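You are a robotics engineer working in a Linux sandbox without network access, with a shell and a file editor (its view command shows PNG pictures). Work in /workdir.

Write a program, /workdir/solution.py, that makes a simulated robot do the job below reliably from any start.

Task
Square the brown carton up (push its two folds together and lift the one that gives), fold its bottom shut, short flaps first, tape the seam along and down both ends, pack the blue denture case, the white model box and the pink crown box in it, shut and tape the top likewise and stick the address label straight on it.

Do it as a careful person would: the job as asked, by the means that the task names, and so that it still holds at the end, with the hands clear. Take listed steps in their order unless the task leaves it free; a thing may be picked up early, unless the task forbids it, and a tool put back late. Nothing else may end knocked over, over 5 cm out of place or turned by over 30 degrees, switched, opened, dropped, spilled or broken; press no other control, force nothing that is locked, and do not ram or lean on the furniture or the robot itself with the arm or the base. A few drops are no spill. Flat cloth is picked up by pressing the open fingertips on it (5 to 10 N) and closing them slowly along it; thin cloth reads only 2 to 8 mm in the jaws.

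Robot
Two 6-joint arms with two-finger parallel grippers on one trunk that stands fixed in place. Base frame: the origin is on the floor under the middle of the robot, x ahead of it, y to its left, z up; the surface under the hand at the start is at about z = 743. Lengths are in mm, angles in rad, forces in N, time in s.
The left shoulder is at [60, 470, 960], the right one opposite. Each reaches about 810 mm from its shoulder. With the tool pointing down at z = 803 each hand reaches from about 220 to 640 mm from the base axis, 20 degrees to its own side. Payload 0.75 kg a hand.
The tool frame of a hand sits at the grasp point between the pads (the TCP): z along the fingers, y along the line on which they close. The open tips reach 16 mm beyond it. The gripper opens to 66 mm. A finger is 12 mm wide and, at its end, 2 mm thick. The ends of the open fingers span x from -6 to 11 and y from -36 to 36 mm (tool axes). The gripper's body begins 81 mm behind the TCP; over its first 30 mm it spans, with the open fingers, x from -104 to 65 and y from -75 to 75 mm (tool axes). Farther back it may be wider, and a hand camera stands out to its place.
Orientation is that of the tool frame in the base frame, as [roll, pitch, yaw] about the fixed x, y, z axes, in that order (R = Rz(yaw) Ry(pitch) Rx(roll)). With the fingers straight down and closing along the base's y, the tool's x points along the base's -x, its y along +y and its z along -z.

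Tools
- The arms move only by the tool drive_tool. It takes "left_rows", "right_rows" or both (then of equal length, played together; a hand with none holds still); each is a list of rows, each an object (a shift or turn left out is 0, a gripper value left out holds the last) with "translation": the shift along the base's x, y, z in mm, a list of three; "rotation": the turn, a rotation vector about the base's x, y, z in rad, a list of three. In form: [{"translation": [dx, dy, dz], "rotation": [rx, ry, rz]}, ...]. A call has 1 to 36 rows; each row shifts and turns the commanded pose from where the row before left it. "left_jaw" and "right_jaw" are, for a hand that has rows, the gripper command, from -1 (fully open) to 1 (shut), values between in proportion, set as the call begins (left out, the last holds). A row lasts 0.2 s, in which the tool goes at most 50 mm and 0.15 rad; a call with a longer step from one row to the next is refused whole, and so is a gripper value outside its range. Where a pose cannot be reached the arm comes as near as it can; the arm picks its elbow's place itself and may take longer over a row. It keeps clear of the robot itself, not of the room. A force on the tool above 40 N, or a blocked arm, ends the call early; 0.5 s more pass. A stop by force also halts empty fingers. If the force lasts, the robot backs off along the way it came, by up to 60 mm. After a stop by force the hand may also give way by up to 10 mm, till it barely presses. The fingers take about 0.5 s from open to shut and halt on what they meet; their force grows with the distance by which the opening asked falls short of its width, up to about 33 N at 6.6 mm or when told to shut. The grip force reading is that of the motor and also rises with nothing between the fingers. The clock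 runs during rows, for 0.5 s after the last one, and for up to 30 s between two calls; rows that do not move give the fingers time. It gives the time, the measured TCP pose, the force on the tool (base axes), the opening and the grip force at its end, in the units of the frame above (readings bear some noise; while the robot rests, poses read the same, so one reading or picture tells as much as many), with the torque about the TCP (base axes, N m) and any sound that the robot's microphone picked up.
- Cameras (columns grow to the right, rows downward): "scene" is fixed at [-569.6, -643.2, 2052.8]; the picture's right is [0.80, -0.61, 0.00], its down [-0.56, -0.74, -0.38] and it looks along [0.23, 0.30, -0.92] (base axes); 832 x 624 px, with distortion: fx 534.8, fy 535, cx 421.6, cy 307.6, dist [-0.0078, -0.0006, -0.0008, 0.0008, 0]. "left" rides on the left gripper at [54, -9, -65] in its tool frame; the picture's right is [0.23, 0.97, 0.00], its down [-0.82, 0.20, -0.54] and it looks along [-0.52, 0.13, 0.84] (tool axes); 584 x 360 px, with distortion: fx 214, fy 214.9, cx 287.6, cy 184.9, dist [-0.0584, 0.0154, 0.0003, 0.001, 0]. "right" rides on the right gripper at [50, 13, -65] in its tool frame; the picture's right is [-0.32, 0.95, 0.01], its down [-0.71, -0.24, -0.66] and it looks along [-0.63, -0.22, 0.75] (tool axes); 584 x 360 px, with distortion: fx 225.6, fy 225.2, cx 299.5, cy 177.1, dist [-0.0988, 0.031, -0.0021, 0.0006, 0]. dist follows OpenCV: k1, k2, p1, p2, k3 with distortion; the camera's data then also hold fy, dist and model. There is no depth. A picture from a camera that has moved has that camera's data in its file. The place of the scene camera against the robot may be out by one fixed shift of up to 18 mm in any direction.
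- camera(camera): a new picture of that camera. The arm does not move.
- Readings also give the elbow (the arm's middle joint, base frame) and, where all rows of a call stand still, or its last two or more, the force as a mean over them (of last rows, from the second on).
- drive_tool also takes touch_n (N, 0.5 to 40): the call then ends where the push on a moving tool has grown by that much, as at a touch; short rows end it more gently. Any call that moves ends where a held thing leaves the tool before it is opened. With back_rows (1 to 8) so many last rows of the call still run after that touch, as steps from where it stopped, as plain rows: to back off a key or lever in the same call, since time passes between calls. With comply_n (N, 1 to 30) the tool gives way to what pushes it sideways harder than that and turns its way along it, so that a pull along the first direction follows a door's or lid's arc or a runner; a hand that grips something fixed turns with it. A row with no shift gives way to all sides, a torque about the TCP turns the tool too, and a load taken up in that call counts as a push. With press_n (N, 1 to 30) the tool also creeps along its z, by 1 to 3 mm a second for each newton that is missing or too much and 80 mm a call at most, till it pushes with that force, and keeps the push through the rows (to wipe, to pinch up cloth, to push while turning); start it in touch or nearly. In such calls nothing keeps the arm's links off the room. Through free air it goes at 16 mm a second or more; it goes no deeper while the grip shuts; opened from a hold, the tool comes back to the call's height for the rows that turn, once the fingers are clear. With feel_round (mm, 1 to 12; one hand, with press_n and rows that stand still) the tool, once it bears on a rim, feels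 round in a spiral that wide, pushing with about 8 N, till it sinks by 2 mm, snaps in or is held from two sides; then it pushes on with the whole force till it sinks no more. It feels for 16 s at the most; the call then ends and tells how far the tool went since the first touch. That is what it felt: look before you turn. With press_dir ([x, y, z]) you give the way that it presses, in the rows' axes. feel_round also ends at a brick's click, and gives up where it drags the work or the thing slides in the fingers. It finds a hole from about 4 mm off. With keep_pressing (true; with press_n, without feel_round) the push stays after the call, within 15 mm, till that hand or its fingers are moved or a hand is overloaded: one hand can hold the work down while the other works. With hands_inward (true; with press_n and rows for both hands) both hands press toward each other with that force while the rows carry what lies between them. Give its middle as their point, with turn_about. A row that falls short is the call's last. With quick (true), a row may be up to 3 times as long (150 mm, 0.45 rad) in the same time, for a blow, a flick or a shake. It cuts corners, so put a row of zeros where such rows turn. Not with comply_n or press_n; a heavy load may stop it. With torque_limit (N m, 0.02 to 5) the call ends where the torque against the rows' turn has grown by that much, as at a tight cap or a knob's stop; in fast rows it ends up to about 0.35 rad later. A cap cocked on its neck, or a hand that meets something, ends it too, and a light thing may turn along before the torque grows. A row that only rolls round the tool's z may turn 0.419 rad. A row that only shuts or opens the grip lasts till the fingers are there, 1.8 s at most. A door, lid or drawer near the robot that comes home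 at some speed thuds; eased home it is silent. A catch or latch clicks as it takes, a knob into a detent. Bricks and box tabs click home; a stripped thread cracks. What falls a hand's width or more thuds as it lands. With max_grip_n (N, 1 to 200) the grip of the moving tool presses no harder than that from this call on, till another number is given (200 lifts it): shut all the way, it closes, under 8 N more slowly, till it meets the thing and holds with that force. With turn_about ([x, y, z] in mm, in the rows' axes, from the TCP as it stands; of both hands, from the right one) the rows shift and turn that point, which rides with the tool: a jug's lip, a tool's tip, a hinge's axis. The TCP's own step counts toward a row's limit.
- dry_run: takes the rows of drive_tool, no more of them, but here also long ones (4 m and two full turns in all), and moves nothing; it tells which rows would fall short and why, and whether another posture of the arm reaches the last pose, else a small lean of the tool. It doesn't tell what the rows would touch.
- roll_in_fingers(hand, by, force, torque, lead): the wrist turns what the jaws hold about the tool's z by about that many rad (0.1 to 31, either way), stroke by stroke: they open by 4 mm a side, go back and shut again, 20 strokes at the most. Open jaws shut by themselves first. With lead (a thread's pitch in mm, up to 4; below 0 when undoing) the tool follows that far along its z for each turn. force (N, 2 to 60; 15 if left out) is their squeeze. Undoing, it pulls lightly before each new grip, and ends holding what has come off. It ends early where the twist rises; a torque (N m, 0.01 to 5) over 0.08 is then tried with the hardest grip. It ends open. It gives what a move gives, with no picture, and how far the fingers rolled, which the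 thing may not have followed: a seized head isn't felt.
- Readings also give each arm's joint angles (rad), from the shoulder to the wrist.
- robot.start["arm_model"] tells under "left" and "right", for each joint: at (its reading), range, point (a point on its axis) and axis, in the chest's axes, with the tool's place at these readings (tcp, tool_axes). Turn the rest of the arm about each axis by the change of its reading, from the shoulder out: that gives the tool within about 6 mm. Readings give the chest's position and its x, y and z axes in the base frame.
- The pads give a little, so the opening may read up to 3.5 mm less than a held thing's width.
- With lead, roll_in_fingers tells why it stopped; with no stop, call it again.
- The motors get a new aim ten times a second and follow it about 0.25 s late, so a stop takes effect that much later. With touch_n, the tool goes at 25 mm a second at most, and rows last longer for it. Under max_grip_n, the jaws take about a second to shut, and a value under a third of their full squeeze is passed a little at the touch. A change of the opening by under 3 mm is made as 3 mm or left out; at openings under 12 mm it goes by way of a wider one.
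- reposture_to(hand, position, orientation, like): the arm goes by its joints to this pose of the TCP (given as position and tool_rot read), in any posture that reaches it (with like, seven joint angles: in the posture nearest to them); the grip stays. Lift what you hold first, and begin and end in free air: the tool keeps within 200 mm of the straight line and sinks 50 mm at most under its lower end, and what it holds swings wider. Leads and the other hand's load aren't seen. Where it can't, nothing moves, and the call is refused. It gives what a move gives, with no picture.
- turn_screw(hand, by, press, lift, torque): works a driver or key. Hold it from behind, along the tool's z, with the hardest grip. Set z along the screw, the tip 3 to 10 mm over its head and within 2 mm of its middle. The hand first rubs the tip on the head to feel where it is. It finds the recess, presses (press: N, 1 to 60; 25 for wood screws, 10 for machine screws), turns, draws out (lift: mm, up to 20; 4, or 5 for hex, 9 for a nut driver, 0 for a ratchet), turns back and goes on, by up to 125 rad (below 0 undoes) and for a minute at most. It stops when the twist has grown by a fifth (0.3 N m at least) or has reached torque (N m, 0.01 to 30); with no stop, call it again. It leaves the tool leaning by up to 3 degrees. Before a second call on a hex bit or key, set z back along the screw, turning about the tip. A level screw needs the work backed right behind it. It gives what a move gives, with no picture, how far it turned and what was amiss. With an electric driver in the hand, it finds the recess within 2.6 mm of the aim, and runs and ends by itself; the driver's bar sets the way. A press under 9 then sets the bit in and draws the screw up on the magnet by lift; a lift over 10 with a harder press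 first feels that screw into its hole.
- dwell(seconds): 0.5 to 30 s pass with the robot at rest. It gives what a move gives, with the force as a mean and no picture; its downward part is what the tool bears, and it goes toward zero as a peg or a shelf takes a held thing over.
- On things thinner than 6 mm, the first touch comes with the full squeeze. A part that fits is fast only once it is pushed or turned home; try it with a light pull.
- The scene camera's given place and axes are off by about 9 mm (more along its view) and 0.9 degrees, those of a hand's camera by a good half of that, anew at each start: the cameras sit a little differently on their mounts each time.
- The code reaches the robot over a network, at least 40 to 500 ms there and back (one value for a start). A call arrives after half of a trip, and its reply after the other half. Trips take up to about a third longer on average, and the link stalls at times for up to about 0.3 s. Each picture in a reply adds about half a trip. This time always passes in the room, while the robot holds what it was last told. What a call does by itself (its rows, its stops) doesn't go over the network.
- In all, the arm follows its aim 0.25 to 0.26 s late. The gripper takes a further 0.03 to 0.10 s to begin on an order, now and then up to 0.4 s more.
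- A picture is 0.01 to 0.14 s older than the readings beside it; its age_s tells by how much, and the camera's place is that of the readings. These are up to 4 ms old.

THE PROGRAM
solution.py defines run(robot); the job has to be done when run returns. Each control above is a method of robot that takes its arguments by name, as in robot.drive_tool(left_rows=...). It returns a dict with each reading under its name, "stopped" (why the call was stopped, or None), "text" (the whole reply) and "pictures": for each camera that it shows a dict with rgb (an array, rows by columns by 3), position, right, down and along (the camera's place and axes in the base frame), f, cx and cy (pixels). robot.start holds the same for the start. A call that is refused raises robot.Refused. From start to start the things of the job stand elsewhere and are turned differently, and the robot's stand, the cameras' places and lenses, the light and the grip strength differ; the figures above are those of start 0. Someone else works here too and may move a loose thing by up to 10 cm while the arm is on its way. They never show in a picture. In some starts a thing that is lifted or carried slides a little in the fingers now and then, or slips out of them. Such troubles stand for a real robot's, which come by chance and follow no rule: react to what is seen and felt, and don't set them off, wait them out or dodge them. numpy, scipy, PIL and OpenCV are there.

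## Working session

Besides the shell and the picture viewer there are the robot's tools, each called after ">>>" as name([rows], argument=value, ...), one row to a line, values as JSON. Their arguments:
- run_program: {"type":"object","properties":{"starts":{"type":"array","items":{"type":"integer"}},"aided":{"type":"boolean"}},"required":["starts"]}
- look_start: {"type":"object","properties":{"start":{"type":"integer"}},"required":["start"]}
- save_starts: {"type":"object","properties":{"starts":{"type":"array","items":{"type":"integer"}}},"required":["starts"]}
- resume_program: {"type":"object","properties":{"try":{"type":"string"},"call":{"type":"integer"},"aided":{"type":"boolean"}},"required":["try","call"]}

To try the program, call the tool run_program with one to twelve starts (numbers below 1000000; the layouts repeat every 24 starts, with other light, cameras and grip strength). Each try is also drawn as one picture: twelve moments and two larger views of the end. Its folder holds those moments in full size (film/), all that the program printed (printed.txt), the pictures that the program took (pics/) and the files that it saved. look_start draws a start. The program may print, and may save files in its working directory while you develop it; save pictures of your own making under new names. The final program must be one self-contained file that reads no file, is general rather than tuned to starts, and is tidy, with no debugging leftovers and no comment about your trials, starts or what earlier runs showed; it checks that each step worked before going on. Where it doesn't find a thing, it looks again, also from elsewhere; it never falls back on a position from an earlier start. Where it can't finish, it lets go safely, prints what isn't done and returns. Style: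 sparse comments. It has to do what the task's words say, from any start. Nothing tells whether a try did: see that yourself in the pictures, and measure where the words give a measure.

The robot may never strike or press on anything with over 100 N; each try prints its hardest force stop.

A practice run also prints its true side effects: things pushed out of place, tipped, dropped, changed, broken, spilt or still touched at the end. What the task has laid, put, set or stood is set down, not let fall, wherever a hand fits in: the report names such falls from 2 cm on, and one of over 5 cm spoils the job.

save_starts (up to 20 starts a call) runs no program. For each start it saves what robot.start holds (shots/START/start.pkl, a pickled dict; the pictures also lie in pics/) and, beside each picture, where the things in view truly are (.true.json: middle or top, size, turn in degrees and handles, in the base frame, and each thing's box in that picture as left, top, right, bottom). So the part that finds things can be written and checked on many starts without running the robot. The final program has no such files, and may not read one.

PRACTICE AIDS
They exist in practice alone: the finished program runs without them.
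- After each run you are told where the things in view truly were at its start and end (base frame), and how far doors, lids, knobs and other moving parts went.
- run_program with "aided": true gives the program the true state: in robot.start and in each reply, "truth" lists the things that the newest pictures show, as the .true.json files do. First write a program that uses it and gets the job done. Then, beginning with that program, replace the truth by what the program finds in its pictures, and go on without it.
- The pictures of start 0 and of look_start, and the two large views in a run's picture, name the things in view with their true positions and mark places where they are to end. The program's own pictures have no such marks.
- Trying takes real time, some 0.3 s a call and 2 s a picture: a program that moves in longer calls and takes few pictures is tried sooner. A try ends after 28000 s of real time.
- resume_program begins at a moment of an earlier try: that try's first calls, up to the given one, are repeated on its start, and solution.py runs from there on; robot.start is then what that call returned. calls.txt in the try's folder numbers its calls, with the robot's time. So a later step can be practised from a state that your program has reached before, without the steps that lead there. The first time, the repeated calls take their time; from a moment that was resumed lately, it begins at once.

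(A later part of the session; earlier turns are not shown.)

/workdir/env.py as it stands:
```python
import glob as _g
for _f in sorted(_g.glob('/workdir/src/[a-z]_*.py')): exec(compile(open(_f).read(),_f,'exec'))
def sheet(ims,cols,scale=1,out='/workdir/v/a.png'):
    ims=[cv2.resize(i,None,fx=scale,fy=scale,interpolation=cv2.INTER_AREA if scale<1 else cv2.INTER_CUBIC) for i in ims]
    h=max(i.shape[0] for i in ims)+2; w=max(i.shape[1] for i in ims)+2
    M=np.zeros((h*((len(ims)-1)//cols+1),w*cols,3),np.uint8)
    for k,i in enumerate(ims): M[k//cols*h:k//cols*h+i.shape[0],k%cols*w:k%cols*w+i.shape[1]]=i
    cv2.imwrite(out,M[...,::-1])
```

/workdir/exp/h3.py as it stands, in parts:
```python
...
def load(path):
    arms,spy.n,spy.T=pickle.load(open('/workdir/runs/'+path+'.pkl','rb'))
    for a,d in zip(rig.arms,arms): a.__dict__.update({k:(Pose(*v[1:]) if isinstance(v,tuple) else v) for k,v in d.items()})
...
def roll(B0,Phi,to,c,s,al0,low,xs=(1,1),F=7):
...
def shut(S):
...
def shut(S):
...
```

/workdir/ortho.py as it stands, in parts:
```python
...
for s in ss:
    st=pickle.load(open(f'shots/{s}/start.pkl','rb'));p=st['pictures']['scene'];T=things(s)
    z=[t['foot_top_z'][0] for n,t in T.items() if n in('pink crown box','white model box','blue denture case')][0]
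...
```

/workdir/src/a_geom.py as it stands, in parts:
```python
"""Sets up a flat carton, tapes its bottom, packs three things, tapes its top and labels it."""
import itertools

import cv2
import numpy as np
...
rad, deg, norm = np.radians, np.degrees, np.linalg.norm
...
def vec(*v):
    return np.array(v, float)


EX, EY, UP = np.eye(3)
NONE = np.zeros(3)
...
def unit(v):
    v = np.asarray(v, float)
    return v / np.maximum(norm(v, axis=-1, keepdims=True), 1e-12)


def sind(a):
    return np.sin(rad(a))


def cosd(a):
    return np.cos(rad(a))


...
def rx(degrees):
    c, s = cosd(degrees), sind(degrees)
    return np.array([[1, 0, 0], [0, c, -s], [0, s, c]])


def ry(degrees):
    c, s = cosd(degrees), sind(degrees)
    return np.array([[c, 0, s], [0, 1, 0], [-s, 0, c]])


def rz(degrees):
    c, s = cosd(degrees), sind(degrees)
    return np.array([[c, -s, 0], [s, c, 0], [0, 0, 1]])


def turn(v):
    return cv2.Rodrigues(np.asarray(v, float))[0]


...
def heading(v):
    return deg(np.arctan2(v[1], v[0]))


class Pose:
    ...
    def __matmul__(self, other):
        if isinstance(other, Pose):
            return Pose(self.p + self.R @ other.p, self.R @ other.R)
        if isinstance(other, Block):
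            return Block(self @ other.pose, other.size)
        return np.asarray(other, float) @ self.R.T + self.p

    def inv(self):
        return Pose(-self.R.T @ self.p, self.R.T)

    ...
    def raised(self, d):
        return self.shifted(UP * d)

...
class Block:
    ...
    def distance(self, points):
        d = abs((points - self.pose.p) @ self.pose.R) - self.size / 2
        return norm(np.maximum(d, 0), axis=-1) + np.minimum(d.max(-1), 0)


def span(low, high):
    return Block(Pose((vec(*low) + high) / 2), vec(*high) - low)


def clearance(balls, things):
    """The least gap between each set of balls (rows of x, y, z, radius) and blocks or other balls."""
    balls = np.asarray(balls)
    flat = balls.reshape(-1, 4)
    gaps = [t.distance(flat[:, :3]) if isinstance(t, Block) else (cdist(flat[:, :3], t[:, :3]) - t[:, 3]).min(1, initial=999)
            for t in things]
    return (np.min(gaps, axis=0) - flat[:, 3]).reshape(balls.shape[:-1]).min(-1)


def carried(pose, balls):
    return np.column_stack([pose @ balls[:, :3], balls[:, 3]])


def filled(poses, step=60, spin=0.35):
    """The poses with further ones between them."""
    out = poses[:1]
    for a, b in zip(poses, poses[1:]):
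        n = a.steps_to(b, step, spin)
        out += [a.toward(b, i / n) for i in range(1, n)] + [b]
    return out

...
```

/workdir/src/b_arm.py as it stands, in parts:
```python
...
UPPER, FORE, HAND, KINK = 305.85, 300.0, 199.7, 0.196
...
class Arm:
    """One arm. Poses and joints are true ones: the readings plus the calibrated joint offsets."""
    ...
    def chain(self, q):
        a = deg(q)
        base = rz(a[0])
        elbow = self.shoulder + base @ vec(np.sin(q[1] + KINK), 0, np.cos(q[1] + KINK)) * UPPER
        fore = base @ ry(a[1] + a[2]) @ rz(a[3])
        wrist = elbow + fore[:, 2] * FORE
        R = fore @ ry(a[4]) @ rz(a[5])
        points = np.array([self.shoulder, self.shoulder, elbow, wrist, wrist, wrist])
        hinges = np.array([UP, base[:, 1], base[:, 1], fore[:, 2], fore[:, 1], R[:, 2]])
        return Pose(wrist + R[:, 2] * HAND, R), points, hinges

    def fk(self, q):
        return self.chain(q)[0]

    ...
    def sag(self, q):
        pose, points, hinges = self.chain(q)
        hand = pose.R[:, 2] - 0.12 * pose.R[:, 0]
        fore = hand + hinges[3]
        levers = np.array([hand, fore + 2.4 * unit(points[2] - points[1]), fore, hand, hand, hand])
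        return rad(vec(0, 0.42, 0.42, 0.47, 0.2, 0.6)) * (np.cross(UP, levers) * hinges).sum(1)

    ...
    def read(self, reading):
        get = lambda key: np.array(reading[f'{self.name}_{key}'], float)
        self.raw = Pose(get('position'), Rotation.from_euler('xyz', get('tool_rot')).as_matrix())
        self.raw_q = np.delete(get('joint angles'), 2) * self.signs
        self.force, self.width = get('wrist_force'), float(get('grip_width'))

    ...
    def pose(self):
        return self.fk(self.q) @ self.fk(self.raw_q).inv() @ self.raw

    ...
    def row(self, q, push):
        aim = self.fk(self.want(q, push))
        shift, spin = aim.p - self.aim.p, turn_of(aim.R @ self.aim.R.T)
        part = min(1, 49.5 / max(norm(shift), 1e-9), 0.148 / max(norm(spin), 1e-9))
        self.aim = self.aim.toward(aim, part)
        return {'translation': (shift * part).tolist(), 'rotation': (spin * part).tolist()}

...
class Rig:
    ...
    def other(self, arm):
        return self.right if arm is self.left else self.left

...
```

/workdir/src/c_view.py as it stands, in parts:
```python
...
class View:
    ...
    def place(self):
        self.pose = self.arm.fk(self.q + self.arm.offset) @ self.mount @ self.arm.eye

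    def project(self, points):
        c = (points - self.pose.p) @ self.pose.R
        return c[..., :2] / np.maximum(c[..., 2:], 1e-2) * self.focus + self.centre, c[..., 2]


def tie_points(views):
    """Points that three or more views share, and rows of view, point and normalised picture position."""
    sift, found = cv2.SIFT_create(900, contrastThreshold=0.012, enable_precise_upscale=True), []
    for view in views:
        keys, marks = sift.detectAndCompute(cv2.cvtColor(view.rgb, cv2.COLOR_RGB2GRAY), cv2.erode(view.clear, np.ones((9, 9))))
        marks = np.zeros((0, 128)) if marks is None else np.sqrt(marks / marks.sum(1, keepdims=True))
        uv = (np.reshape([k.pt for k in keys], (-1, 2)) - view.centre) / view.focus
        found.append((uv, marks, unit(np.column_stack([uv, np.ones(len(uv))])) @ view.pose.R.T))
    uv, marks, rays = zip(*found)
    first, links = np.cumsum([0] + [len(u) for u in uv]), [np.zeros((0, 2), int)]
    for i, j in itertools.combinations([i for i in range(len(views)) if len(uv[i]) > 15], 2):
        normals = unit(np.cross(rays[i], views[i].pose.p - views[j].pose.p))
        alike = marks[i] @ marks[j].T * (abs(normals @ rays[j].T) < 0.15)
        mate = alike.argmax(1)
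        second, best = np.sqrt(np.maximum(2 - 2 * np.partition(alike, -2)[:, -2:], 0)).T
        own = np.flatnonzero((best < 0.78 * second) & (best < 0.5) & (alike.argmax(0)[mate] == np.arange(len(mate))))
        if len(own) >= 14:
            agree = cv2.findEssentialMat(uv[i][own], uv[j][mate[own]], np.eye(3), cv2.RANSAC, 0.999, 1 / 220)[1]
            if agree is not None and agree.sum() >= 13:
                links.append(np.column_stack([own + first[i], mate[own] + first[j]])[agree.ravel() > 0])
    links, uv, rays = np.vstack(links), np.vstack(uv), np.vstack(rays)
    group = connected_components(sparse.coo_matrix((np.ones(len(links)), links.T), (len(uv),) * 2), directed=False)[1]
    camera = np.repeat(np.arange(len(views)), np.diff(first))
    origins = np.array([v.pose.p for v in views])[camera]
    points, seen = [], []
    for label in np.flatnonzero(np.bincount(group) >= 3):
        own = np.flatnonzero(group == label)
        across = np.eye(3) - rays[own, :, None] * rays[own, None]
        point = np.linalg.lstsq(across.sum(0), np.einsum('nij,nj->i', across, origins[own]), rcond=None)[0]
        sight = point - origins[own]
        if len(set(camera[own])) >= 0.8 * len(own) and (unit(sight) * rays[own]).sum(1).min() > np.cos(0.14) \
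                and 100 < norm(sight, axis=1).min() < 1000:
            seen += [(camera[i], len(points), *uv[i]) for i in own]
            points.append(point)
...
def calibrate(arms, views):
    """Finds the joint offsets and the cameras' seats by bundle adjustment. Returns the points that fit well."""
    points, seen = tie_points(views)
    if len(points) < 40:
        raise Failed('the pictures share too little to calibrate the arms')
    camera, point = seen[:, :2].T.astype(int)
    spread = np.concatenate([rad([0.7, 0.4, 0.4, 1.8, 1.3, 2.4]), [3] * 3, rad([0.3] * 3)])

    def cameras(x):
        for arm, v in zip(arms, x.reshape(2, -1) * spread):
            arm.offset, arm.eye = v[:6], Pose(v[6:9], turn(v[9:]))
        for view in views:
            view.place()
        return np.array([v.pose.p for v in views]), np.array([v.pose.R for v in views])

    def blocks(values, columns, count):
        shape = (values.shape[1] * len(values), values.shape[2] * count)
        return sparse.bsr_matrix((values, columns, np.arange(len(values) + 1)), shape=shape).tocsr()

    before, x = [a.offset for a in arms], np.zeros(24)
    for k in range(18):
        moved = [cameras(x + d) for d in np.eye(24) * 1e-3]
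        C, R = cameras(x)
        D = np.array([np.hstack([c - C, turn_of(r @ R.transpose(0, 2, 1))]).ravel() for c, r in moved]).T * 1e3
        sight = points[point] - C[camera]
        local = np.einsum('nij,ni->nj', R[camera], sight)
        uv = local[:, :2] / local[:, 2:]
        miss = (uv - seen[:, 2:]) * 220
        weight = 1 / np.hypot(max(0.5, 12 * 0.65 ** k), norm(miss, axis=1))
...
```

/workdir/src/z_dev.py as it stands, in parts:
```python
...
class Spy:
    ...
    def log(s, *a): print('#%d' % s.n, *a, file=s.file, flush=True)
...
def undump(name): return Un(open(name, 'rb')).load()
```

View /workdir/v/a.png

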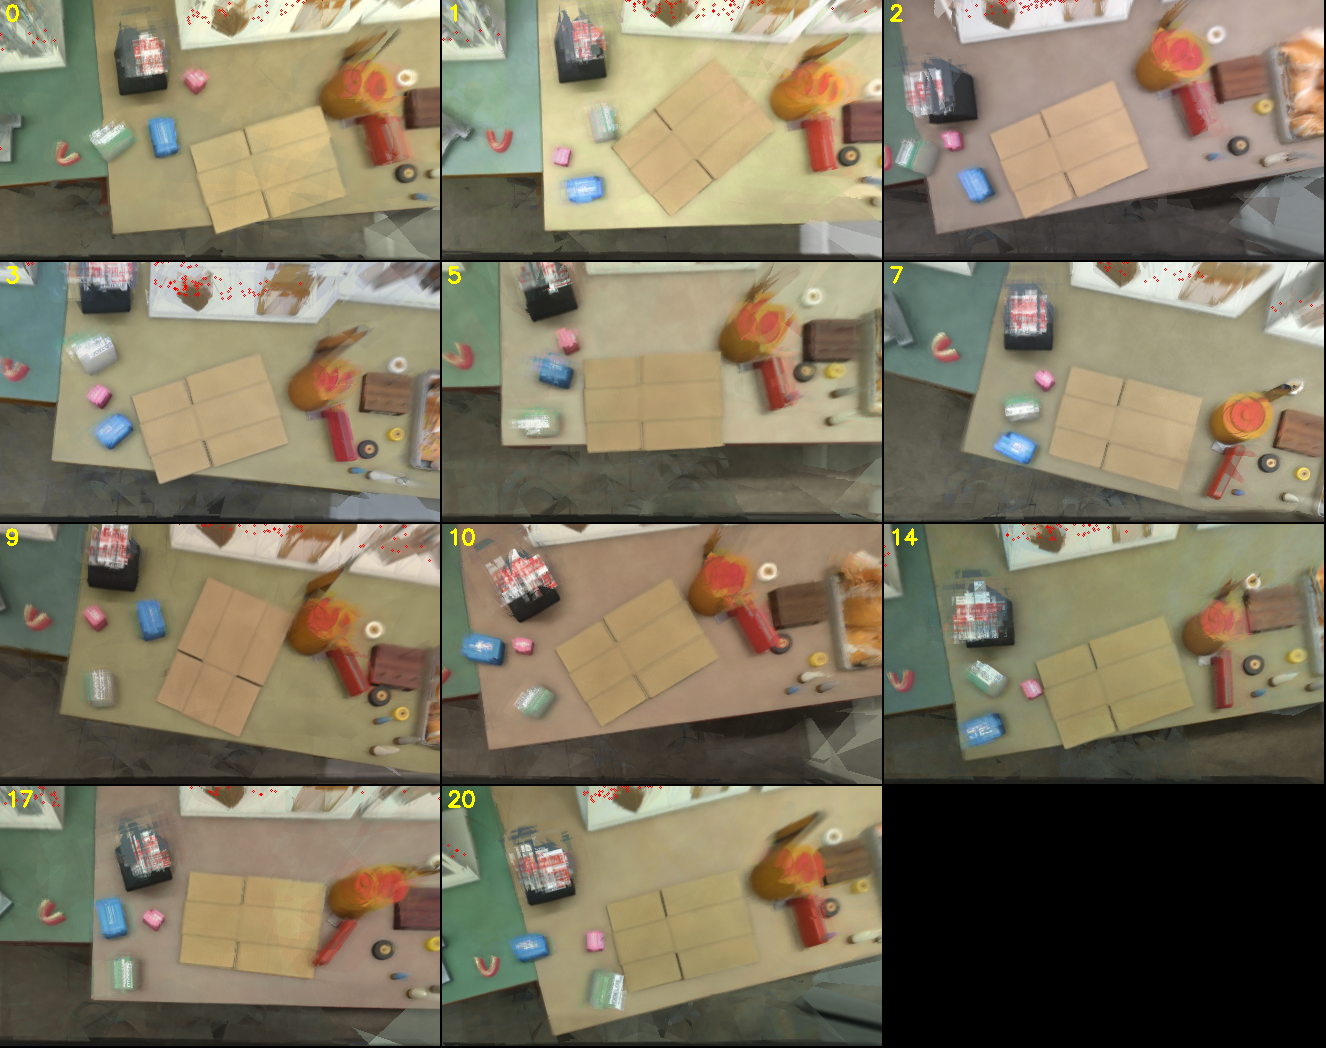

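```bash
cd /workdir && python3 - <<'E' 2>&1 | grep -v Warn
exec(open('env.py').read())
ims=[]
for s in [0,1,2,3,5,7,9,10,14,17,20]:
    rig,views,T,P=undump(f'data/s{s}.pkl'); row=[]
    for n,w,h in (('blue denture case',55,40),('white model box',55,40),('pink crown box',55,30),('address label',55,75)):
        t=T[n]; B=Pose(t['centre'],rz(t['yaw'])).raised(t['size'][2]/2)
        G=B@np.stack(np.meshgrid(np.arange(-w,w,1.),np.arange(h,-h,-1.),[0]),-1)[:,:,0]; S=[]
        for v in sorted(views,key=lambda v:norm(v.pose.p-B.p))[:9]:
            px,d=v.project(G); px=px.astype(np.float32)
            c=cv2.remap(v.rgb,px,None,cv2.INTER_LINEAR).astype(float); c[cv2.remap(v.clear,px,None,cv2.INTER_NEAREST)==0]=np.nan; S.append(c)
        im=np.nan_to_num(np.nanmedian(S,0)).astype(np.uint8).copy()
        for a in(-1,1):
            for b in(-1,1): cv2.circle(im,(round(w+a*t['size'][0]/2),round(h+b*t['size'][1]/2)),1,(0,0,0),-1)
        row.append(im)
        if s in(3,9) and n[0]=='w':
            p=B@vec(33,-10,0); print(s,[(v.arm.name[0],*v.rgb[int(u[1]),int(u[0])].tolist()) for v in views for u in [v.project(p)[0]] if 0<u[0]<583 and 0<u[1]<359 and v.clear[int(u[1]),int(u[0])]])
    ims.append(np.vstack(row))
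sheet(ims,11,1.2)
E
```

```text
3 [('l', 255, 255, 255), ('l', 237, 240, 252), ('l', 243, 244, 255), ('l', 247, 248, 255), ('l', 253, 255, 255), ('l', 231, 234, 246), ('l', 213, 216, 228), ('l', 212, 220, 231), ('r', 239, 238, 233), ('r', 237, 237, 234), ('r', 230, 233, 227), ('r', 213, 215, 209), ('r', 234, 238, 233)]
9 [('l', 205, 198, 189), ('r', 239, 233, 213), ('l', 225, 222, 216), ('l', 227, 219, 209), ('l', 254, 247, 235), ('l', 216, 210, 200), ('l', 220, 213, 204), ('l', 241, 235, 225), ('l', 110, 106, 102), ('l', 245, 242, 237), ('l', 219, 212, 203), ('r', 250, 248, 228), ('r', 255, 255, 254), ('r', 252, 246, 225), ('r', 253, 250, 229), ('r', 229, 227, 210), ('r', 242, 239, 222)]
```

View /workdir/v/a.png

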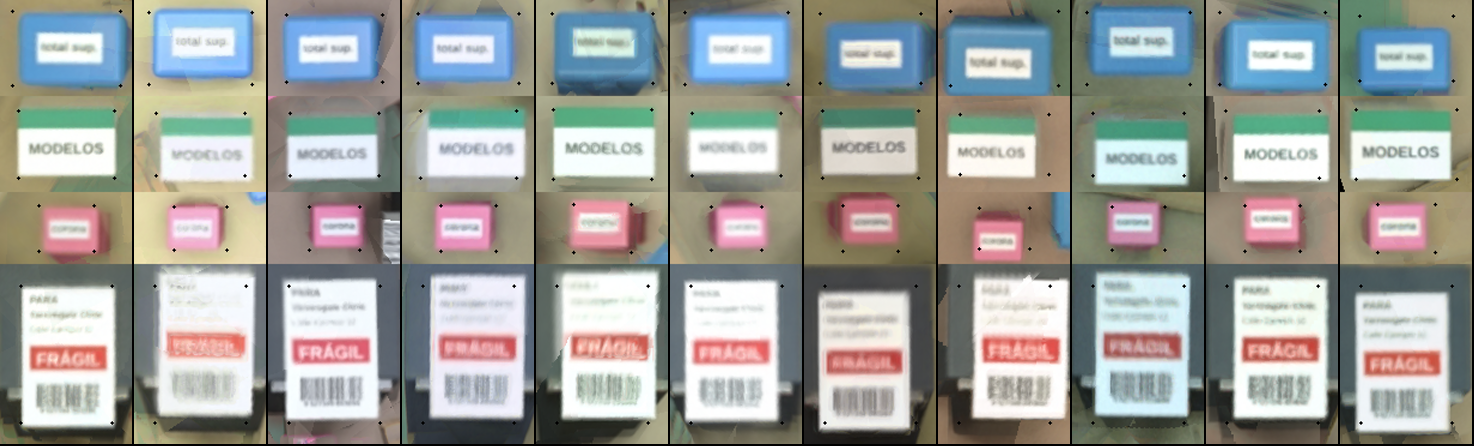

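```bash
cd /workdir && export OMP_NUM_THREADS=1 && python3 - <<'E' 2>&1 | grep -v Warn
exec(open('env.py').read())
src=open('src/c_view.py').read().replace("    cameras(x)\n    for arm, offset","    cameras(x); globals().update(LOC=locals())\n    for arm, offset").replace("range(18)","range(NIT)")
exec(src)
for s in [10,0,20]:
    rig,views,T=undump(f'runs/063_start{s}/views.pkl')
    for NIT in (18,18):
        calibrate(rig.arms,views); l=LOC; ok=norm(l['miss'],axis=1)<1; side=np.array([v.arm.side for v in views])[l['camera']]
        nl=np.bincount(l['point'],ok&(side>0)); nr=np.bincount(l['point'],ok&(side<0))
        print(s,'obs',len(ok),'ok %.2f'%ok.mean(),'med %.2f'%np.median(norm(l['miss'],axis=1)),'both',((nl>0)&(nr>0)).sum(),((nl>1)&(nr>1)).sum())
        u=np.tile(np.r_[[57.3]*6,[1]*3,[57.3]*3]*l['spread'],2)
        print('  ',(l['x']*u).round(2).tolist())
    print(' sd',(np.sqrt(np.diag(np.linalg.inv(l['H'])))*u).round(2).tolist())
    st=pickle.load(open(f'shots/{s}/start.pkl','rb')); print({k:v for k,v in st.items() if 'chest' in k})
E
```

```text
10 obs 1739 ok 0.85 med 0.28 both 263 85
   [-0.62, -0.67, 0.48, -0.77, -4.54, -1.5, 1.3, -0.2, -1.83, 0.03, -0.35, -0.34, -2.41, -0.17, -0.41, 4.11, 1.55, 0.7, 0.02, 0.87, -1.7, 0.14, 0.37, 0.28]
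10 obs 1922 ok 0.85 med 0.29 both 273 86
   [-0.62, -0.7, 0.51, -0.77, -4.54, -1.48, 1.5, -0.41, -1.88, 0.02, -0.36, -0.35, -2.43, -0.17, -0.41, 4.12, 1.55, 0.69, 0.03, 0.63, -1.59, 0.12, 0.37, 0.27]
 sd [0.03, 0.04, 0.04, 0.01, 0.01, 0.3, 0.35, 0.21, 0.21, 0.02, 0.17, 0.24, 0.03, 0.05, 0.05, 0.02, 0.02, 0.3, 0.37, 0.31, 0.29, 0.03, 0.18, 0.24]
{'chest position': [-0.1, -0.1, 959.8], 'chest axes': [[1.0, 0.0, 0.0], [0.0, 1.0, 0.0], [0.0, 0.0, 1.0]]}
0 obs 1903 ok 0.87 med 0.27 both 246 56
   [-0.32, -0.15, 0.17, 0.17, -0.05, -1.31, -1.46, 1.35, 1.75, 0.33, 0.14, 0.09, -1.11, -0.48, 0.64, 2.71, 0.51, 4.37, -1.03, -1.78, 1.46, 0.37, 0.09, 0.19]
0 obs 1941 ok 0.86 med 0.27 both 251 57
   [-0.29, -0.13, 0.18, 0.17, -0.04, -1.32, -1.41, 1.43, 1.64, 0.33, 0.13, 0.08, -1.09, -0.45, 0.6, 2.71, 0.51, 4.36, -0.92, -1.87, 1.88, 0.38, 0.08, 0.17]
 sd [0.03, 0.04, 0.04, 0.01, 0.01, 0.3, 0.3, 0.15, 0.19, 0.02, 0.16, 0.25, 0.03, 0.04, 0.05, 0.02, 0.02, 0.3, 0.33, 0.29, 0.31, 0.02, 0.2, 0.22]
{'chest position': [0.2, -0.1, 960.0], 'chest axes': [[1.0, 0.0, 0.0], [0.0, 1.0, 0.0], [0.0, 0.0, 1.0]]}
20 obs 1931 ok 0.87 med 0.24 both 278 70
   [1.19, 0.22, -0.12, -2.8, 2.24, -2.59, -0.37, 3.21, 5.4, -0.14, -0.16, -0.15, 0.74, 0.2, 0.4, -1.23, -0.4, 0.86, 0.51, 0.46, 10.13, -0.37, -0.19, -0.19]
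20 obs 1892 ok 0.87 med 0.25 both 261 77
   [1.19, 0.25, -0.15, -2.79, 2.24, -2.59, -0.35, 3.41, 5.43, -0.11, -0.16, -0.15, 0.73, 0.19, 0.43, -1.24, -0.41, 0.89, 0.52, 0.43, 10.18, -0.36, -0.19, -0.19]
 sd [0.04, 0.04, 0.04, 0.02, 0.02, 0.3, 0.29, 0.17, 0.18, 0.02, 0.16, 0.25, 0.03, 0.05, 0.06, 0.02, 0.02, 0.3, 0.31, 0.29, 0.32, 0.03, 0.2, 0.22]
{'chest position': [0.1, 0.1, 959.9], 'chest axes': [[1.0, 0.0, 0.0], [0.0, 1.0, 0.0], [0.0, 0.0, 1.0]]}
```

```bash
cd /workdir && export OMP_NUM_THREADS=1 && python3 - <<'E' 2>&1 | grep -v Warn
exec(open('env.py').read())
rig,views,T,P=undump('data/s7.pkl')
for n,t in T.items():
    if ('carton' in n and ('left' in n or 'front' in n or 'back w' in n)) or 'leaflet' in n or 'gun' in n or 'feeder' in n: print(n,t.get('centre'),t.get('size'),t.get('yaw'),t.get('tilt'))
ims=[]
for s in (7,3):
  rig,views,T,P=undump(f'data/s{s}.pkl'); t=T['red tape gun']; G=Pose(t['centre'],rz(t['yaw']))@Pose((143,-53,0))
  for w in (26,12,0):
    g=G@np.stack(np.meshgrid(np.arange(-320,30,.8),np.arange(140,-40,-.8),[w]),-1)[:,:,0]; S=[]
    for v in sorted(views,key=lambda v:norm(v.pose.p-t['centre']))[:7]:
        px,d=v.project(g); px=px.astype(np.float32)
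        c=cv2.remap(v.rgb,px,None,cv2.INTER_LINEAR).astype(float); c[cv2.remap(v.clear,px,None,cv2.INTER_NEAREST)==0]=np.nan; S.append(c)
    im=np.nan_to_num(np.nanmedian(S,0)).astype(np.uint8).copy()
    for u in range(-300,1,50):
        for v in(0,50,100): cv2.circle(im,(round((u+320)/.8),round((140-v)/.8)),1,(0,255,255),-1)
    ims.append(im)
import glob
for f in sorted(glob.glob('runs/044_start3/pics/*right.png'))[-3:]: ims.append(cv2.resize(cv2.imread(f)[::-1,::-1,::-1],None,fx=.75,fy=.75))
sheet(ims,3)
E
```

```text
brown carton front bottom flap [324.0, -94.0, 735.0] None None None
brown carton back wall [365.0, -250.0, 743.0] None None None
brown carton left bottom flap [335.0, -66.0, 741.0] None None None
brown carton left wall [410.0, -86.0, 741.0] None None None
brown carton front top flap [480.0, -137.0, 735.0] None None None
brown carton left top flap [485.0, -107.0, 741.0] None None None
red tape gun [354.0, -439.0, 762.0] [307.0, 125.0, 58.0] -27.0 0
label feeder [631.0, 55.0, 770.0] [120.0, 118.0, 75.0] -91.0 0
```

View /workdir/v/a.png

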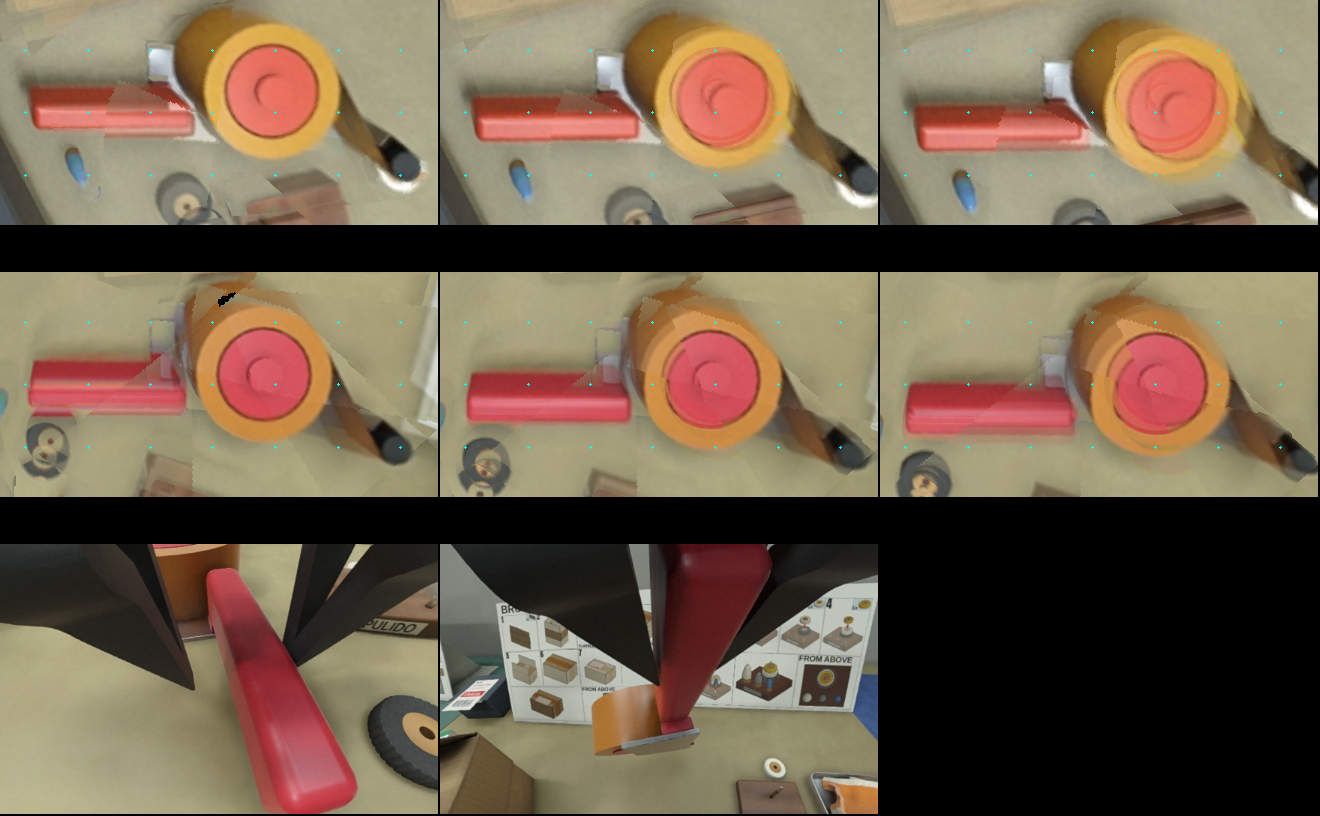

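```bash
cd /workdir && python3 - <<'E'
s=open('src/a_geom.py').read()
s=s.replace("import itertools\n","import itertools\nfrom functools import cached_property\n")
s=s.replace("return Block(self @ other.pose, other.size)","return type(other)(self @ other.pose, other.size)")
s=s.replace('''        return norm(np.maximum(d, 0), axis=-1) + np.minimum(d.max(-1), 0)
''','''        return norm(np.maximum(d, 0), axis=-1) + np.minimum(d.max(-1), 0)

    def edges(self, step):
        """Samples of the edges: place (in half sizes), direction, and the normal where it is only an outline."""
        return np.array([(np.roll((t, a, b), axis), np.roll(EX, axis), NONE)
                         for axis, length in enumerate(self.size) for a in (-1, 1) for b in (-1, 1)
                         for t in np.linspace(-1, 1, int(length / step) + 2)[1:-1]]).reshape(-1, 3, 3)

    def crossings(self, eye, rays):
        return (vec(-1, 1)[:, None, None] * (self.size / 2 - 0.2) - eye) / (rays + 1e-9)

    def hides(self, eye, points):
        t = self.crossings((eye - self.pose.p) @ self.pose.R, (points - eye) @ self.pose.R)
        return np.maximum(t.min(0).max(-1), 0) < np.minimum(t.max(0).min(-1), 1)


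class Drum(Block):
    def edges(self, step):
        rims = [(R[:, 0] + UP * end, R[:, 1], NONE) for R in map(rz, range(0, 360, 12)) for end in (-1, 1)]
        return np.array(rims + [(R[:, 0] + UP * t, UP, R[:, 0]) for R in map(rz, range(0, 360, 15))
                                for t in np.linspace(-0.8, 0.8, 6)])

    def crossings(self, eye, rays):
        a, b = (rays[:, :2] ** 2).sum(1) + 1e-9, rays[:, :2] @ eye[:2]
        root = np.sqrt(np.maximum(b * b - a * (eye[:2] @ eye[:2] - (0.49 * self.size[0]) ** 2), 0))
        return np.stack([np.array([-b - root, root - b]) / a, super().crossings(eye, rays)[..., 2]], -1)
''')
open('src/a_geom.py','w').write(s)
s=open('src/c_view.py').read()
s=s.replace('''self.centre, c[..., 2]
''','''self.centre, c[..., 2]

    def pick(self, image, points):
        """The image's values at the points, and which of them are in sight."""
        pixels = self.project(points)[0].astype(np.float32)
        shape, pixels = pixels.shape[:-1], pixels.reshape(len(pixels), -1, 2)
        return (cv2.remap(image, pixels, None, cv2.INTER_LINEAR).reshape(shape + image.shape[2:]),
                cv2.remap(self.clear, pixels, None, cv2.INTER_NEAREST).reshape(shape) > 0)

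    @cached_property
    def tone(self):
        """Brightness and two colour differences, all logarithmic."""
        r, g, b = cv2.split(np.log(cv2.GaussianBlur(self.rgb.astype(np.float32), None, 0.6) + 12))
        return np.dstack([(r + g + b) / 3, 2 * (r - g), 1.5 * (g - b)])

    @cached_property
    def lines(self):
        """For twelve directions, at half size: how much an edge across that direction stands out nearby."""
        slope = slopes(cv2.GaussianBlur(self.tone, None, 0.8))
        floor = 2 * np.median(np.sqrt(slope[0] + slope[2]))
        maps = [cv2.dilate(ridges(slope, 15 * k, floor) * self.clear, np.ones((3, 3))) for k in range(12)]
        maps = np.array([cv2.pyrDown(m) for m in maps])
        return (maps - maps.mean(0)).astype(np.float16)


def slopes(image):
    u, v = np.gradient(image, axis=(1, 0))
    return (u * u).sum(-1), (u * v).sum(-1), (v * v).sum(-1)


def ridges(slope, angle, floor):
    c, s = float(cosd(angle)), float(sind(angle))
    across = c * c * slope[0] + 2 * c * s * slope[1] + s * s * slope[2]
    ridge = np.maximum(np.sqrt(abs(across)) - 1.7 * np.sqrt(abs(slope[0] + slope[2] - across)), 0)
    return ridge / (ridge + floor + 1e-4)
''')
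open('src/c_view.py','w').write(s)
E
cat > src/d_fit.py <<'E'
# ---------------------------------------------------------------- fitting blocks to pictures

class Outline:
    """The edges of shape(x), a list of blocks. The parameters x begin with a position and a yaw."""

    def __init__(self, shape, x, views, screens=(), step=8):
        self.shape, self.views, self.screens = shape, views, list(screens)
        self.samples = [block.edges(step) for block in shape(x)]

    def points(self, blocks):
        return np.vstack([b.pose @ (s[:, 0] * b.size / 2) for b, s in zip(blocks, self.samples)])

    def seen(self, x):
        """For each view: the numbers, places, pixels and normals of the samples in sight."""
        blocks = self.shape(x)
        points = self.points(blocks)
        along, facing = np.vstack([s[:, 1:] @ b.pose.R.T for b, s in zip(blocks, self.samples)]).transpose(1, 0, 2)
        for view in self.views:
            rays = unit(points - view.pose.p)
            own = np.flatnonzero(view.pick(view.clear, points)[1] & (abs((rays * facing).sum(1)) < 0.13)
                                 & (abs((rays * along).sum(1)) < 0.96))
            for block in blocks + self.screens:
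                own = own[~block.hides(view.pose.p, points[own])]
            if len(own) > 5:
                pixels = view.project(points[own])[0]
                yield view, own, points[own], pixels, unit(view.project(points[own] + along[own])[0] - pixels)[:, ::-1] * (1, -1)

    @staticmethod
    def support(view, pixels, normals):
        column, row = np.moveaxis(np.clip(pixels / 2 + 0.5, 0, np.array(view.lines.shape[:0:-1]) - 1).astype(int), -1, 0)
        return view.lines[np.rint(heading(normals.T) / 15).astype(int) % 12, row, column].sum(-1, dtype=float) - 0.06 * len(normals)

    def score(self, x):
        return sum(self.support(view, pixels, normals) for view, _, _, pixels, normals in self.seen(x))

    def sweep(self, x, reach, turns, keep=3):
        """The best few of all shifts within reach at each of the turns."""
        shifts = grid((-reach, -reach), (reach + 1, reach + 1), 4, 0)
        scores = np.zeros((len(turns),) + shifts.shape[:2])
        for score, yaw in zip(scores, turns):
            for view, _, points, _, normals in self.seen(changed(x, 3, x[3] + yaw)):
                score += self.support(view, view.project(points[::2] + shifts[:, :, None])[0], normals[::2])
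        peaks = sorted(np.argwhere(scores == ndimage.maximum_filter(scores, 5)), key=lambda p: -scores[tuple(p)])
        return [np.concatenate([x[:3] + shifts[i, j], [x[3] + turns[k]], x[4:]]) for k, i, j in peaks[:keep]]

    def scan(self, x, index, values):
        return max((changed(x, index, v) for v in values), key=self.score)

    def refine(self, x, spread, widths=(3, 2, 1.5, 1, 1, 0.8)):
        """Draws the edges to those in the pictures. Returns x and the share of the samples that lie on one."""
        start, spread, share = x, np.array(spread, float), 0
        free = np.flatnonzero(spread)
        offsets = np.arange(-7, 7.1, 0.5)
        for width in widths:
            nearby = np.array([self.points(self.shape(changed(x, i, x[i] + 0.1))) for i in free])
            H, g, hits = np.diag(spread[free] ** -2.0), (start - x)[free] / spread[free] ** 2, [[False]]
            for view, own, _, pixels, normals in self.seen(x):
                across = pixels[:, None] + offsets[:, None] * normals[:, None]
                profile = sum(cv2.remap(view.tone, (across + t * normals[:, None, ::-1] * (1, -1)).astype(np.float32),
                                        None, cv2.INTER_LINEAR) for t in (-1.5, 0, 1.5)) / 3
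                slope = norm(profile[:, 2:] - profile[:, :-2], axis=-1)
                before, here, after = slope[:, :-2], slope[:, 1:-1], slope[:, 2:]
                place = offsets[2:-2] + 0.25 * (after - before) / np.maximum(2 * here - before - after, 1e-6)
                clearness = (here >= np.maximum(before, after)) * here ** 2 / (here ** 2 + 0.03 ** 2)
                weight = clearness * np.exp(-0.5 * (place / width) ** 2)
                weight /= weight.sum(1, keepdims=True) + 0.3
                J = ((view.project(nearby[:, own])[0] - pixels) * normals).sum(-1) * 10
                H += J * weight.sum(1) @ J.T / width ** 2
                g += J @ (weight * place).sum(1) / width ** 2
                hits.append(((clearness > 0.4) & (abs(place) < 1)).any(1))
            x, share = changed(x, free, x[free] + np.linalg.solve(H, g)), np.concatenate(hits).mean()
        return x, share


def changed(x, index, value):
    x = np.array(x, float)
    x[index] = value
    return x


def grid(low, high, cell, z):
    return np.stack(np.meshgrid(np.arange(low[0], high[0], cell), np.arange(low[1], high[1], cell), [float(z)]), -1)[:, :, 0]


def vote(views, points, mask):
    """The share of the views in which each point lies on the mask."""
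    values, seen = zip(*(view.pick(mask(view).astype(np.float32), points) for view in views))
    return (np.array(values) * seen).sum(0) / (np.sum(seen, 0) + 0.05 * len(views))


def blobs(views, points, mask, share=0.6, close=1):
    """Rectangles round the patches of a level grid that lie on the mask: pose, length and width."""
    found = cv2.morphologyEx((vote(views, points, mask) > share).astype(np.uint8), cv2.MORPH_CLOSE, np.ones((close, close)))
    cell = points[0, 1, 0] - points[0, 0, 0]
    for contour in cv2.findContours(found, cv2.RETR_EXTERNAL, cv2.CHAIN_APPROX_SIMPLE)[0]:
        centre, size, yaw = cv2.minAreaRect(contour)
        yield Pose(points[0, 0] + vec(*centre, 0) * cell, rz(yaw + 90 * (size[1] > size[0]))), (np.sort(size)[::-1] + 1) * cell


E
cat > src/e_things.py <<'E'
# ---------------------------------------------------------------- the things

LENGTH, WIDTH, HEIGHT, BOARD = 200, 140, 91, 4
SIDES = LEFT, RIGHT, NEAR, FAR = range(4)


def carton_blocks(pose, skew, upper, lower):
    """Walls and flaps round the z axis of the pose; the flaps' angles are 0 when open and 90 when shut."""
    across = rz(-skew) @ EY * WIDTH / 2
    sides = (Pose(-EX * LENGTH / 2, rz(180 - skew)), Pose(EX * LENGTH / 2, rz(-skew)), Pose(-across, rz(-90)), Pose(across, rz(90)))
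    blocks = []
    for side, wall in enumerate(sides):
        wall = pose @ wall @ Pose(EX * BOARD / 2)
        length, top = (WIDTH, HEIGHT / 2 - 3.5) if side < NEAR else (LENGTH, HEIGHT / 2)
        blocks.append(Block(wall, (BOARD, length, 2 * top)))
        for end, angle in ((1, upper[side]), (-1, lower[side])):
            blocks.append(Block(wall @ Pose(UP * end * top, ry(-end * angle)) @ Pose(UP * end * 35.5), (BOARD, length - 6, 71)))
    return blocks


def lying_frame(x):
    """The middle of the wall that a lying carton rests on. Its x holds position, yaw and the end walls' slope."""
    return Pose(x[:3], rz(x[3]))


def lying(x):
    middle = Pose((WIDTH / 2 * cosd(x[4]), 0, WIDTH / 2 * sind(x[4]) + BOARD), rx(90))
    return carton_blocks(lying_frame(x) @ middle, 90 - x[4], [0] * 4, [0] * 4)


def find_flat_carton(views):
    cell, best = 4, (0, None)
    across = [[(-170, y), (170, y)] for y in (-115, -44, 44, 115)]
    along = [[(x, -115), (x, 115)] for x in (-170, 170)] + [[(x, 45 * s), (x, 115 * s)] for x in (-34, -26) for s in (-1, 1)]
    for z in (741, 751, 761):
        points = grid((130, -560), (760, 340), cell, z)
        tones, seen = zip(*(view.pick(view.tone, points) for view in views))
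        seen = ndimage.binary_erosion(seen, np.ones((1, 3, 3)))[..., None]
        u, v = ((g * seen).sum(0) / (seen.sum(0) + 1) for g in np.gradient(tones, axis=(2, 1)))
        slope = [(a * b).sum(-1).astype(np.float32) for a, b in ((u, u), (u, v), (v, v))]
        for yaw in range(-170, 10, 2):
            score = 0
            for lines, normal in ((along, yaw), (across, yaw + 90)):
                ends = np.rint(16 * (np.array(lines) @ rz(yaw)[:2, :2].T / cell + 55)).astype(np.int32)
                kernel = cv2.polylines(np.zeros((111, 111), np.uint8), list(ends), False, 255, 1, cv2.LINE_AA, 4)
                score = score + cv2.filter2D(ridges(slope, normal, 0.02), -1, kernel / kernel.sum(), borderType=cv2.BORDER_CONSTANT)
            if score.max() > best[0]:
                best = score.max(), vec(*(points.reshape(-1, 3)[score.argmax()] - rz(yaw) @ vec(70, 0, 10)), yaw, 2)
    return Outline(lying, best[1], views, step=16).refine(best[1], (9, 9, 9, 3, 0))


E
cat > t1.py <<'E'
exec(open('env.py').read())
def draw(v,O,x,col=(255,0,0),k=2):
    im=cv2.resize(v.rgb,None,fx=k,fy=k,interpolation=cv2.INTER_CUBIC)
    for w,_,_,px,_ in O.seen(x):
        if w is v:
            for p in px: cv2.circle(im,tuple(np.rint((p+.5)*k-.5).astype(int).tolist()),1,col,-1)
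    return im
E
export OMP_NUM_THREADS=1; python3 - <<'E'
exec(open('t1.py').read())
for s in [0,1,2,3,5,7,9,10,14,17,20]:
    rig,views,T,P=undump(f'data/s{s}.pkl'); t=time.process_time(); x,sh=find_flat_carton(views); c=T['brown carton']; tr=vec(*c['centre'],c['yaw'],2)-vec(0,0,2,0,0); t=time.process_time()-t
    per=[Outline(lying,x,[v for v in views if v.arm is a],step=16).refine(x,(9,9,9,3,0))[0]-x for a in rig.arms]
    print(s,(x-tr)[:4],'%.2f %.1fs'%(sh,t),per[0][:4],per[1][:4])
O=Outline(lying,x,views,step=16); sheet([draw(views[i],O,x) for i in(14,)],1)
E
```

```text
0 [-4.8 -0.3  1.1  0.2] 0.58 2.0s [ 0.3 -0.1 -0.2 -0.1] [ 0.   0.1  0.1 -0. ]
1 [ 5.2 -0.5  2.1 -0.6] 0.54 1.9s [ 0.4  0.9  0.2 -0.1] [-0.5 -0.9  1.   0.1]
2 [ 5.7  3.2 -0.1  0.4] 0.54 2.0s [-0.2 -0.8  0.   0.3] [-0.1  0.5 -0.7 -0.2]
3 [ 0.7 -3.6  0.8 -0.1] 0.58 2.0s [0.2 0.6 0.3 0. ] [ 0.2 -0.3  0.6 -0.1]
5 [ 1.  -0.9  3.3 -0.7] 0.55 2.0s [ 0.9  0.3  0.1 -0.1] [-0.4 -0.2  0.1  0.1]
7 [ 3.1  2.4 -0.2 -0.2] 0.51 2.0s [ 0.3 -0.8 -0.3 -0.3] [ 0.6  0.1 -0.  -0.1]
9 [ 0.   2.5 -1.9  0.3] 0.61 2.1s [-0.2  0.3 -0.  -0. ] [ 0.2 -0.2 -0.5 -0.1]
10 [ 6.5 -4.5  1.6 -1.1] 0.64 2.1s [ 0.4 -0.6 -0.7 -0.2] [-0.2  0.3 -0.3 -0.1]
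14 [ 3.9 -3.6  2.   0.2] 0.59 1.9s [-0.1  2.1  1.3 -0.3] [-0.1 -1.1  1.5 -0.2]
17 [ 4.7 -3.5  1.7 -0.6] 0.59 1.9s [ 0.5 -0.3 -0.1 -0.1] [ 0.6  0.  -0.1 -0. ]
20 [-3.7  1.8 -2.5  0.2] 0.51 2.3s [-0.1 -1.4 -2.1  0. ] [-1.1 -0.2 -0.3  0.1]
```

View /workdir/v/a.png

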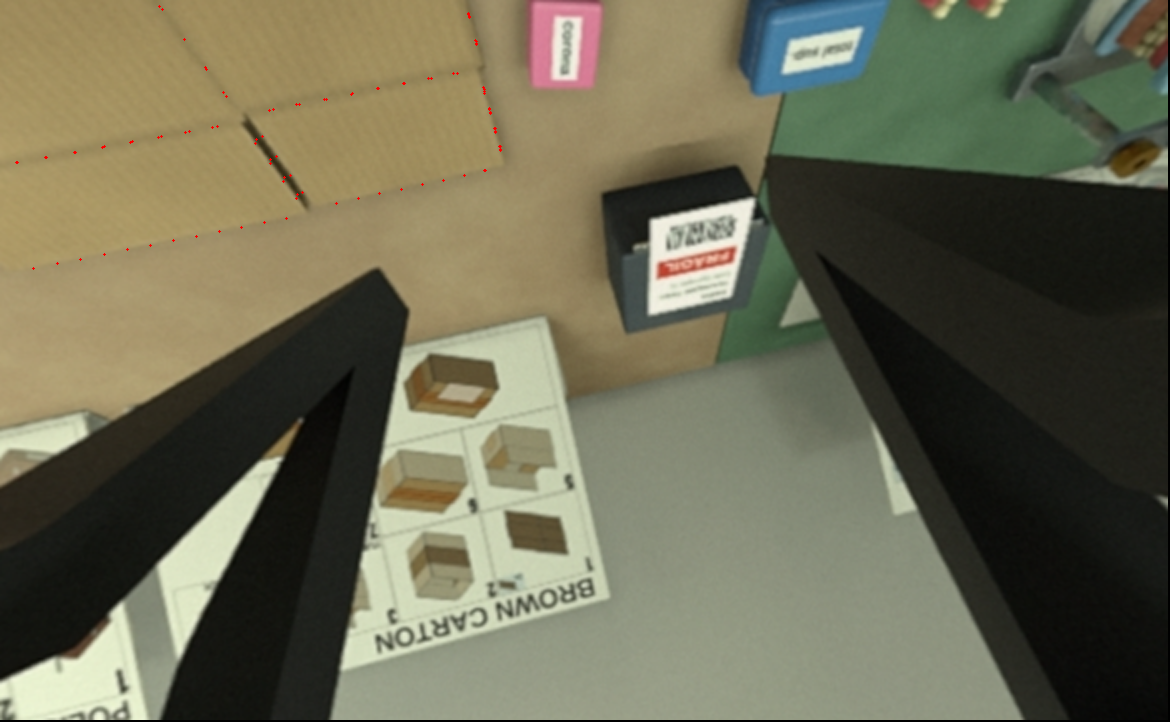

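```bash
cd /workdir && export OMP_NUM_THREADS=1 && python3 - <<'E' 2>&1 | grep -v Warn
exec(open('env.py').read())
a=open('src/b_arm.py').read().replace("* UPPER\n","* (UPPER+self.dl[0])\n").replace("fore[:, 2] * FORE","fore[:, 2] * (FORE+self.dl[1])")
exec(a); Arm.dl=(0,0); Arm.sg=0
src=open('src/c_view.py').read().replace("    cameras(x)\n    for arm, offset","    cameras(x); globals().update(LOC=locals())\n    for arm, offset")
src=src.replace("rad([0.3] * 3)])","rad([0.3] * 3),[3]*3,[1]*2,[1]])").replace("turn(v[9:]))","turn(v[9:12])); arm.shoulder=vec(60,470*arm.side,960)+v[12:15]; arm.dl=v[15:17]; arm.sg=v[17]").replace("(24)","(36)")
src=src.replace("self.q + self.arm.offset)","self.q + self.arm.offset+self.arm.sg*self.sagq)").replace("range(18)","range(14)")
exec(src)
for s in [10,0,20,14,2]:
    rig,views,T,P=undump(f'data/s{s}.pkl')
    for v in views: v.sagq=v.arm.sag(v.q)
    calibrate(rig.arms,views); l=LOC; X=l['x'].reshape(2,-1)*l['spread']; x,sh=find_flat_carton(views); c=T['brown carton']; tr=vec(*c['centre'],c['yaw'],2)-vec(0,0,2,0,0)
    print(s,'med %.3f'%np.median(norm(l['miss'],axis=1)),X[0,6:9],X[0,12:],X[1,6:9],X[1,12:],(x-tr)[:4])
print((np.sqrt(np.diag(np.linalg.inv(l['H']))).reshape(2,-1)*l['spread'])[0,12:])
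E
```

```text
10 med 0.271 [ 1.2 -1.1 -1.9] [-2.8  2.5  0.   0.3 -0.6 -0.2] [ 0.1  0.4 -1.9] [ 2.8 -2.5 -0.   0.2 -0.6 -0. ] [ 5.9 -3.6  1.5 -0.9]
0 med 0.266 [-1.6  1.3  1.8] [-1.1  1.3 -1.5 -0.3 -0.2 -0. ] [-0.8 -2.3  2.6] [ 1.1 -1.3  1.5  0.1 -0.3 -0. ] [-2.6  0.8  0.1  0.5]
20 med 0.245 [-0.4  3.2  5.8] [ 1.7  0.6  0.4  0.1 -0.2  0. ] [ 0.5  0.2 10.3] [-1.7 -0.6 -0.4  0.  -0.5 -0. ] [-5.4 -0.4 -3.7 -0. ]
14 med 0.269 [ 0.3 -0.5  3. ] [-0.2 -2.   2.1  0.3  0.9  0.1] [-1.2  3.9 -0.6] [ 0.2  2.  -2.1  0.  -0.5 -0. ] [ 3.9 -3.6  2.8 -0.3]
2 med 0.266 [ 4.  -5.3 -1.6] [-0.6  3.1 -0.9  1.2 -0.2 -0. ] [ 1.1  1.  -2.8] [ 0.6 -3.1  0.9 -1.1 -1.2 -0.2] [ 4.5  1.7 -0.2  0.4]
[2.5 2.1 1.9 0.5 0.6 0. ]
```

```bash
cd /workdir && export OMP_NUM_THREADS=1 && python3 - <<'E' 2>&1 | grep -v Warn
exec(open('env.py').read())
src=open('src/c_view.py').read().replace("    cameras(x)\n    for arm, offset","    cameras(x); globals().update(LOC=locals())\n    for arm, offset")
src=src.replace("rad([0.3] * 3)])","rad([0.3] * 3),[3]*3,[.5]*2,[1],[2]*2])").replace("turn(v[9:]))","turn(v[9:12])); arm.shoulder=vec(60,470*arm.side,960)+v[12:15]; arm.W=Pose(arm.shoulder,rx(v[15])@ry(v[16]))@Pose(-arm.shoulder); arm.k=v[17:]").replace("(24)","(40)")
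src=src.replace("self.pose = self.arm.fk","self.pose = self.arm.W@self.arm.fk").replace("range(18)","range(14)")
exec(src); Arm.W=Pose(); ims=[]
np.set_printoptions(precision=2)
for s in [10,0,20,14,2]:
    rig,views,T,P=undump(f'data/s{s}.pkl')
    calibrate(rig.arms,views); l=LOC; X=l['x'].reshape(2,-1)*l['spread']; x,sh=find_flat_carton(views); c=T['brown carton']; tr=vec(*c['centre'],c['yaw'],2)-vec(0,0,2,0,0)
    print(s,'med %.3f'%np.median(norm(l['miss'],axis=1)),X[0,12:17],X[1,12:17],(x-tr)[:4])
    for v in (views[4],views[13]):
        for sd in(-1,1):
            px=v.project(v.arm.fk(v.q+v.arm.offset)@vec((-3,33*sd,16),(8,33*sd,16)))[0]; c=np.rint(px.mean(0)).astype(int)-18
            im=cv2.resize((np.sqrt(v.rgb[c[1]:c[1]+36,c[0]:c[0]+36]/255)*255).astype(np.uint8),None,fx=4,fy=4,interpolation=cv2.INTER_CUBIC)
            for p in px: cv2.circle(im,tuple(np.rint((p-c+.5)*4).astype(int).tolist()),2,(255,0,0),-1)
            ims.append(im)
C=np.linalg.inv(l['H']); print((np.sqrt(np.diag(C)).reshape(2,-1)*l['spread'])[0,12:17],[3*np.sqrt(C[i,i]+C[i+20,i+20]-2*C[i,i+20]) for i in(12,13,14)])
sheet(ims,8)
E
```

```text
10 med 0.275 [-2.73  2.56 -0.09 -0.21 -0.05] [ 2.72 -2.55  0.09  0.25  0.05] [ 5.95 -2.72  0.61 -0.85]
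0 med 0.264 [-1.13  1.51 -0.49  0.   -0.01] [ 1.13 -1.51  0.49  0.22  0.01] [-2.65  1.15 -0.56  0.5 ]
20 med 0.247 [ 1.68  0.9   0.15 -0.09  0.  ] [-1.69 -0.89 -0.13  0.03 -0.01] [-5.43 -0.59 -3.89 -0.01]
14 med 0.275 [-0.16 -2.3   0.51  0.01 -0.09] [ 0.15  2.29 -0.5  -0.24  0.09] [ 3.95 -3.48  3.13 -0.3 ]
2 med 0.265 [-0.52  3.75 -0.4  -0.07 -0.18] [ 0.53 -3.76  0.41  0.26  0.17] [ 5.65  3.49 -1.5   0.44]
[2.46 1.95 2.55 0.2  0.27] [np.float64(3.2072132686023984), np.float64(0.4651083707821157), np.float64(3.278878647336172)]
```

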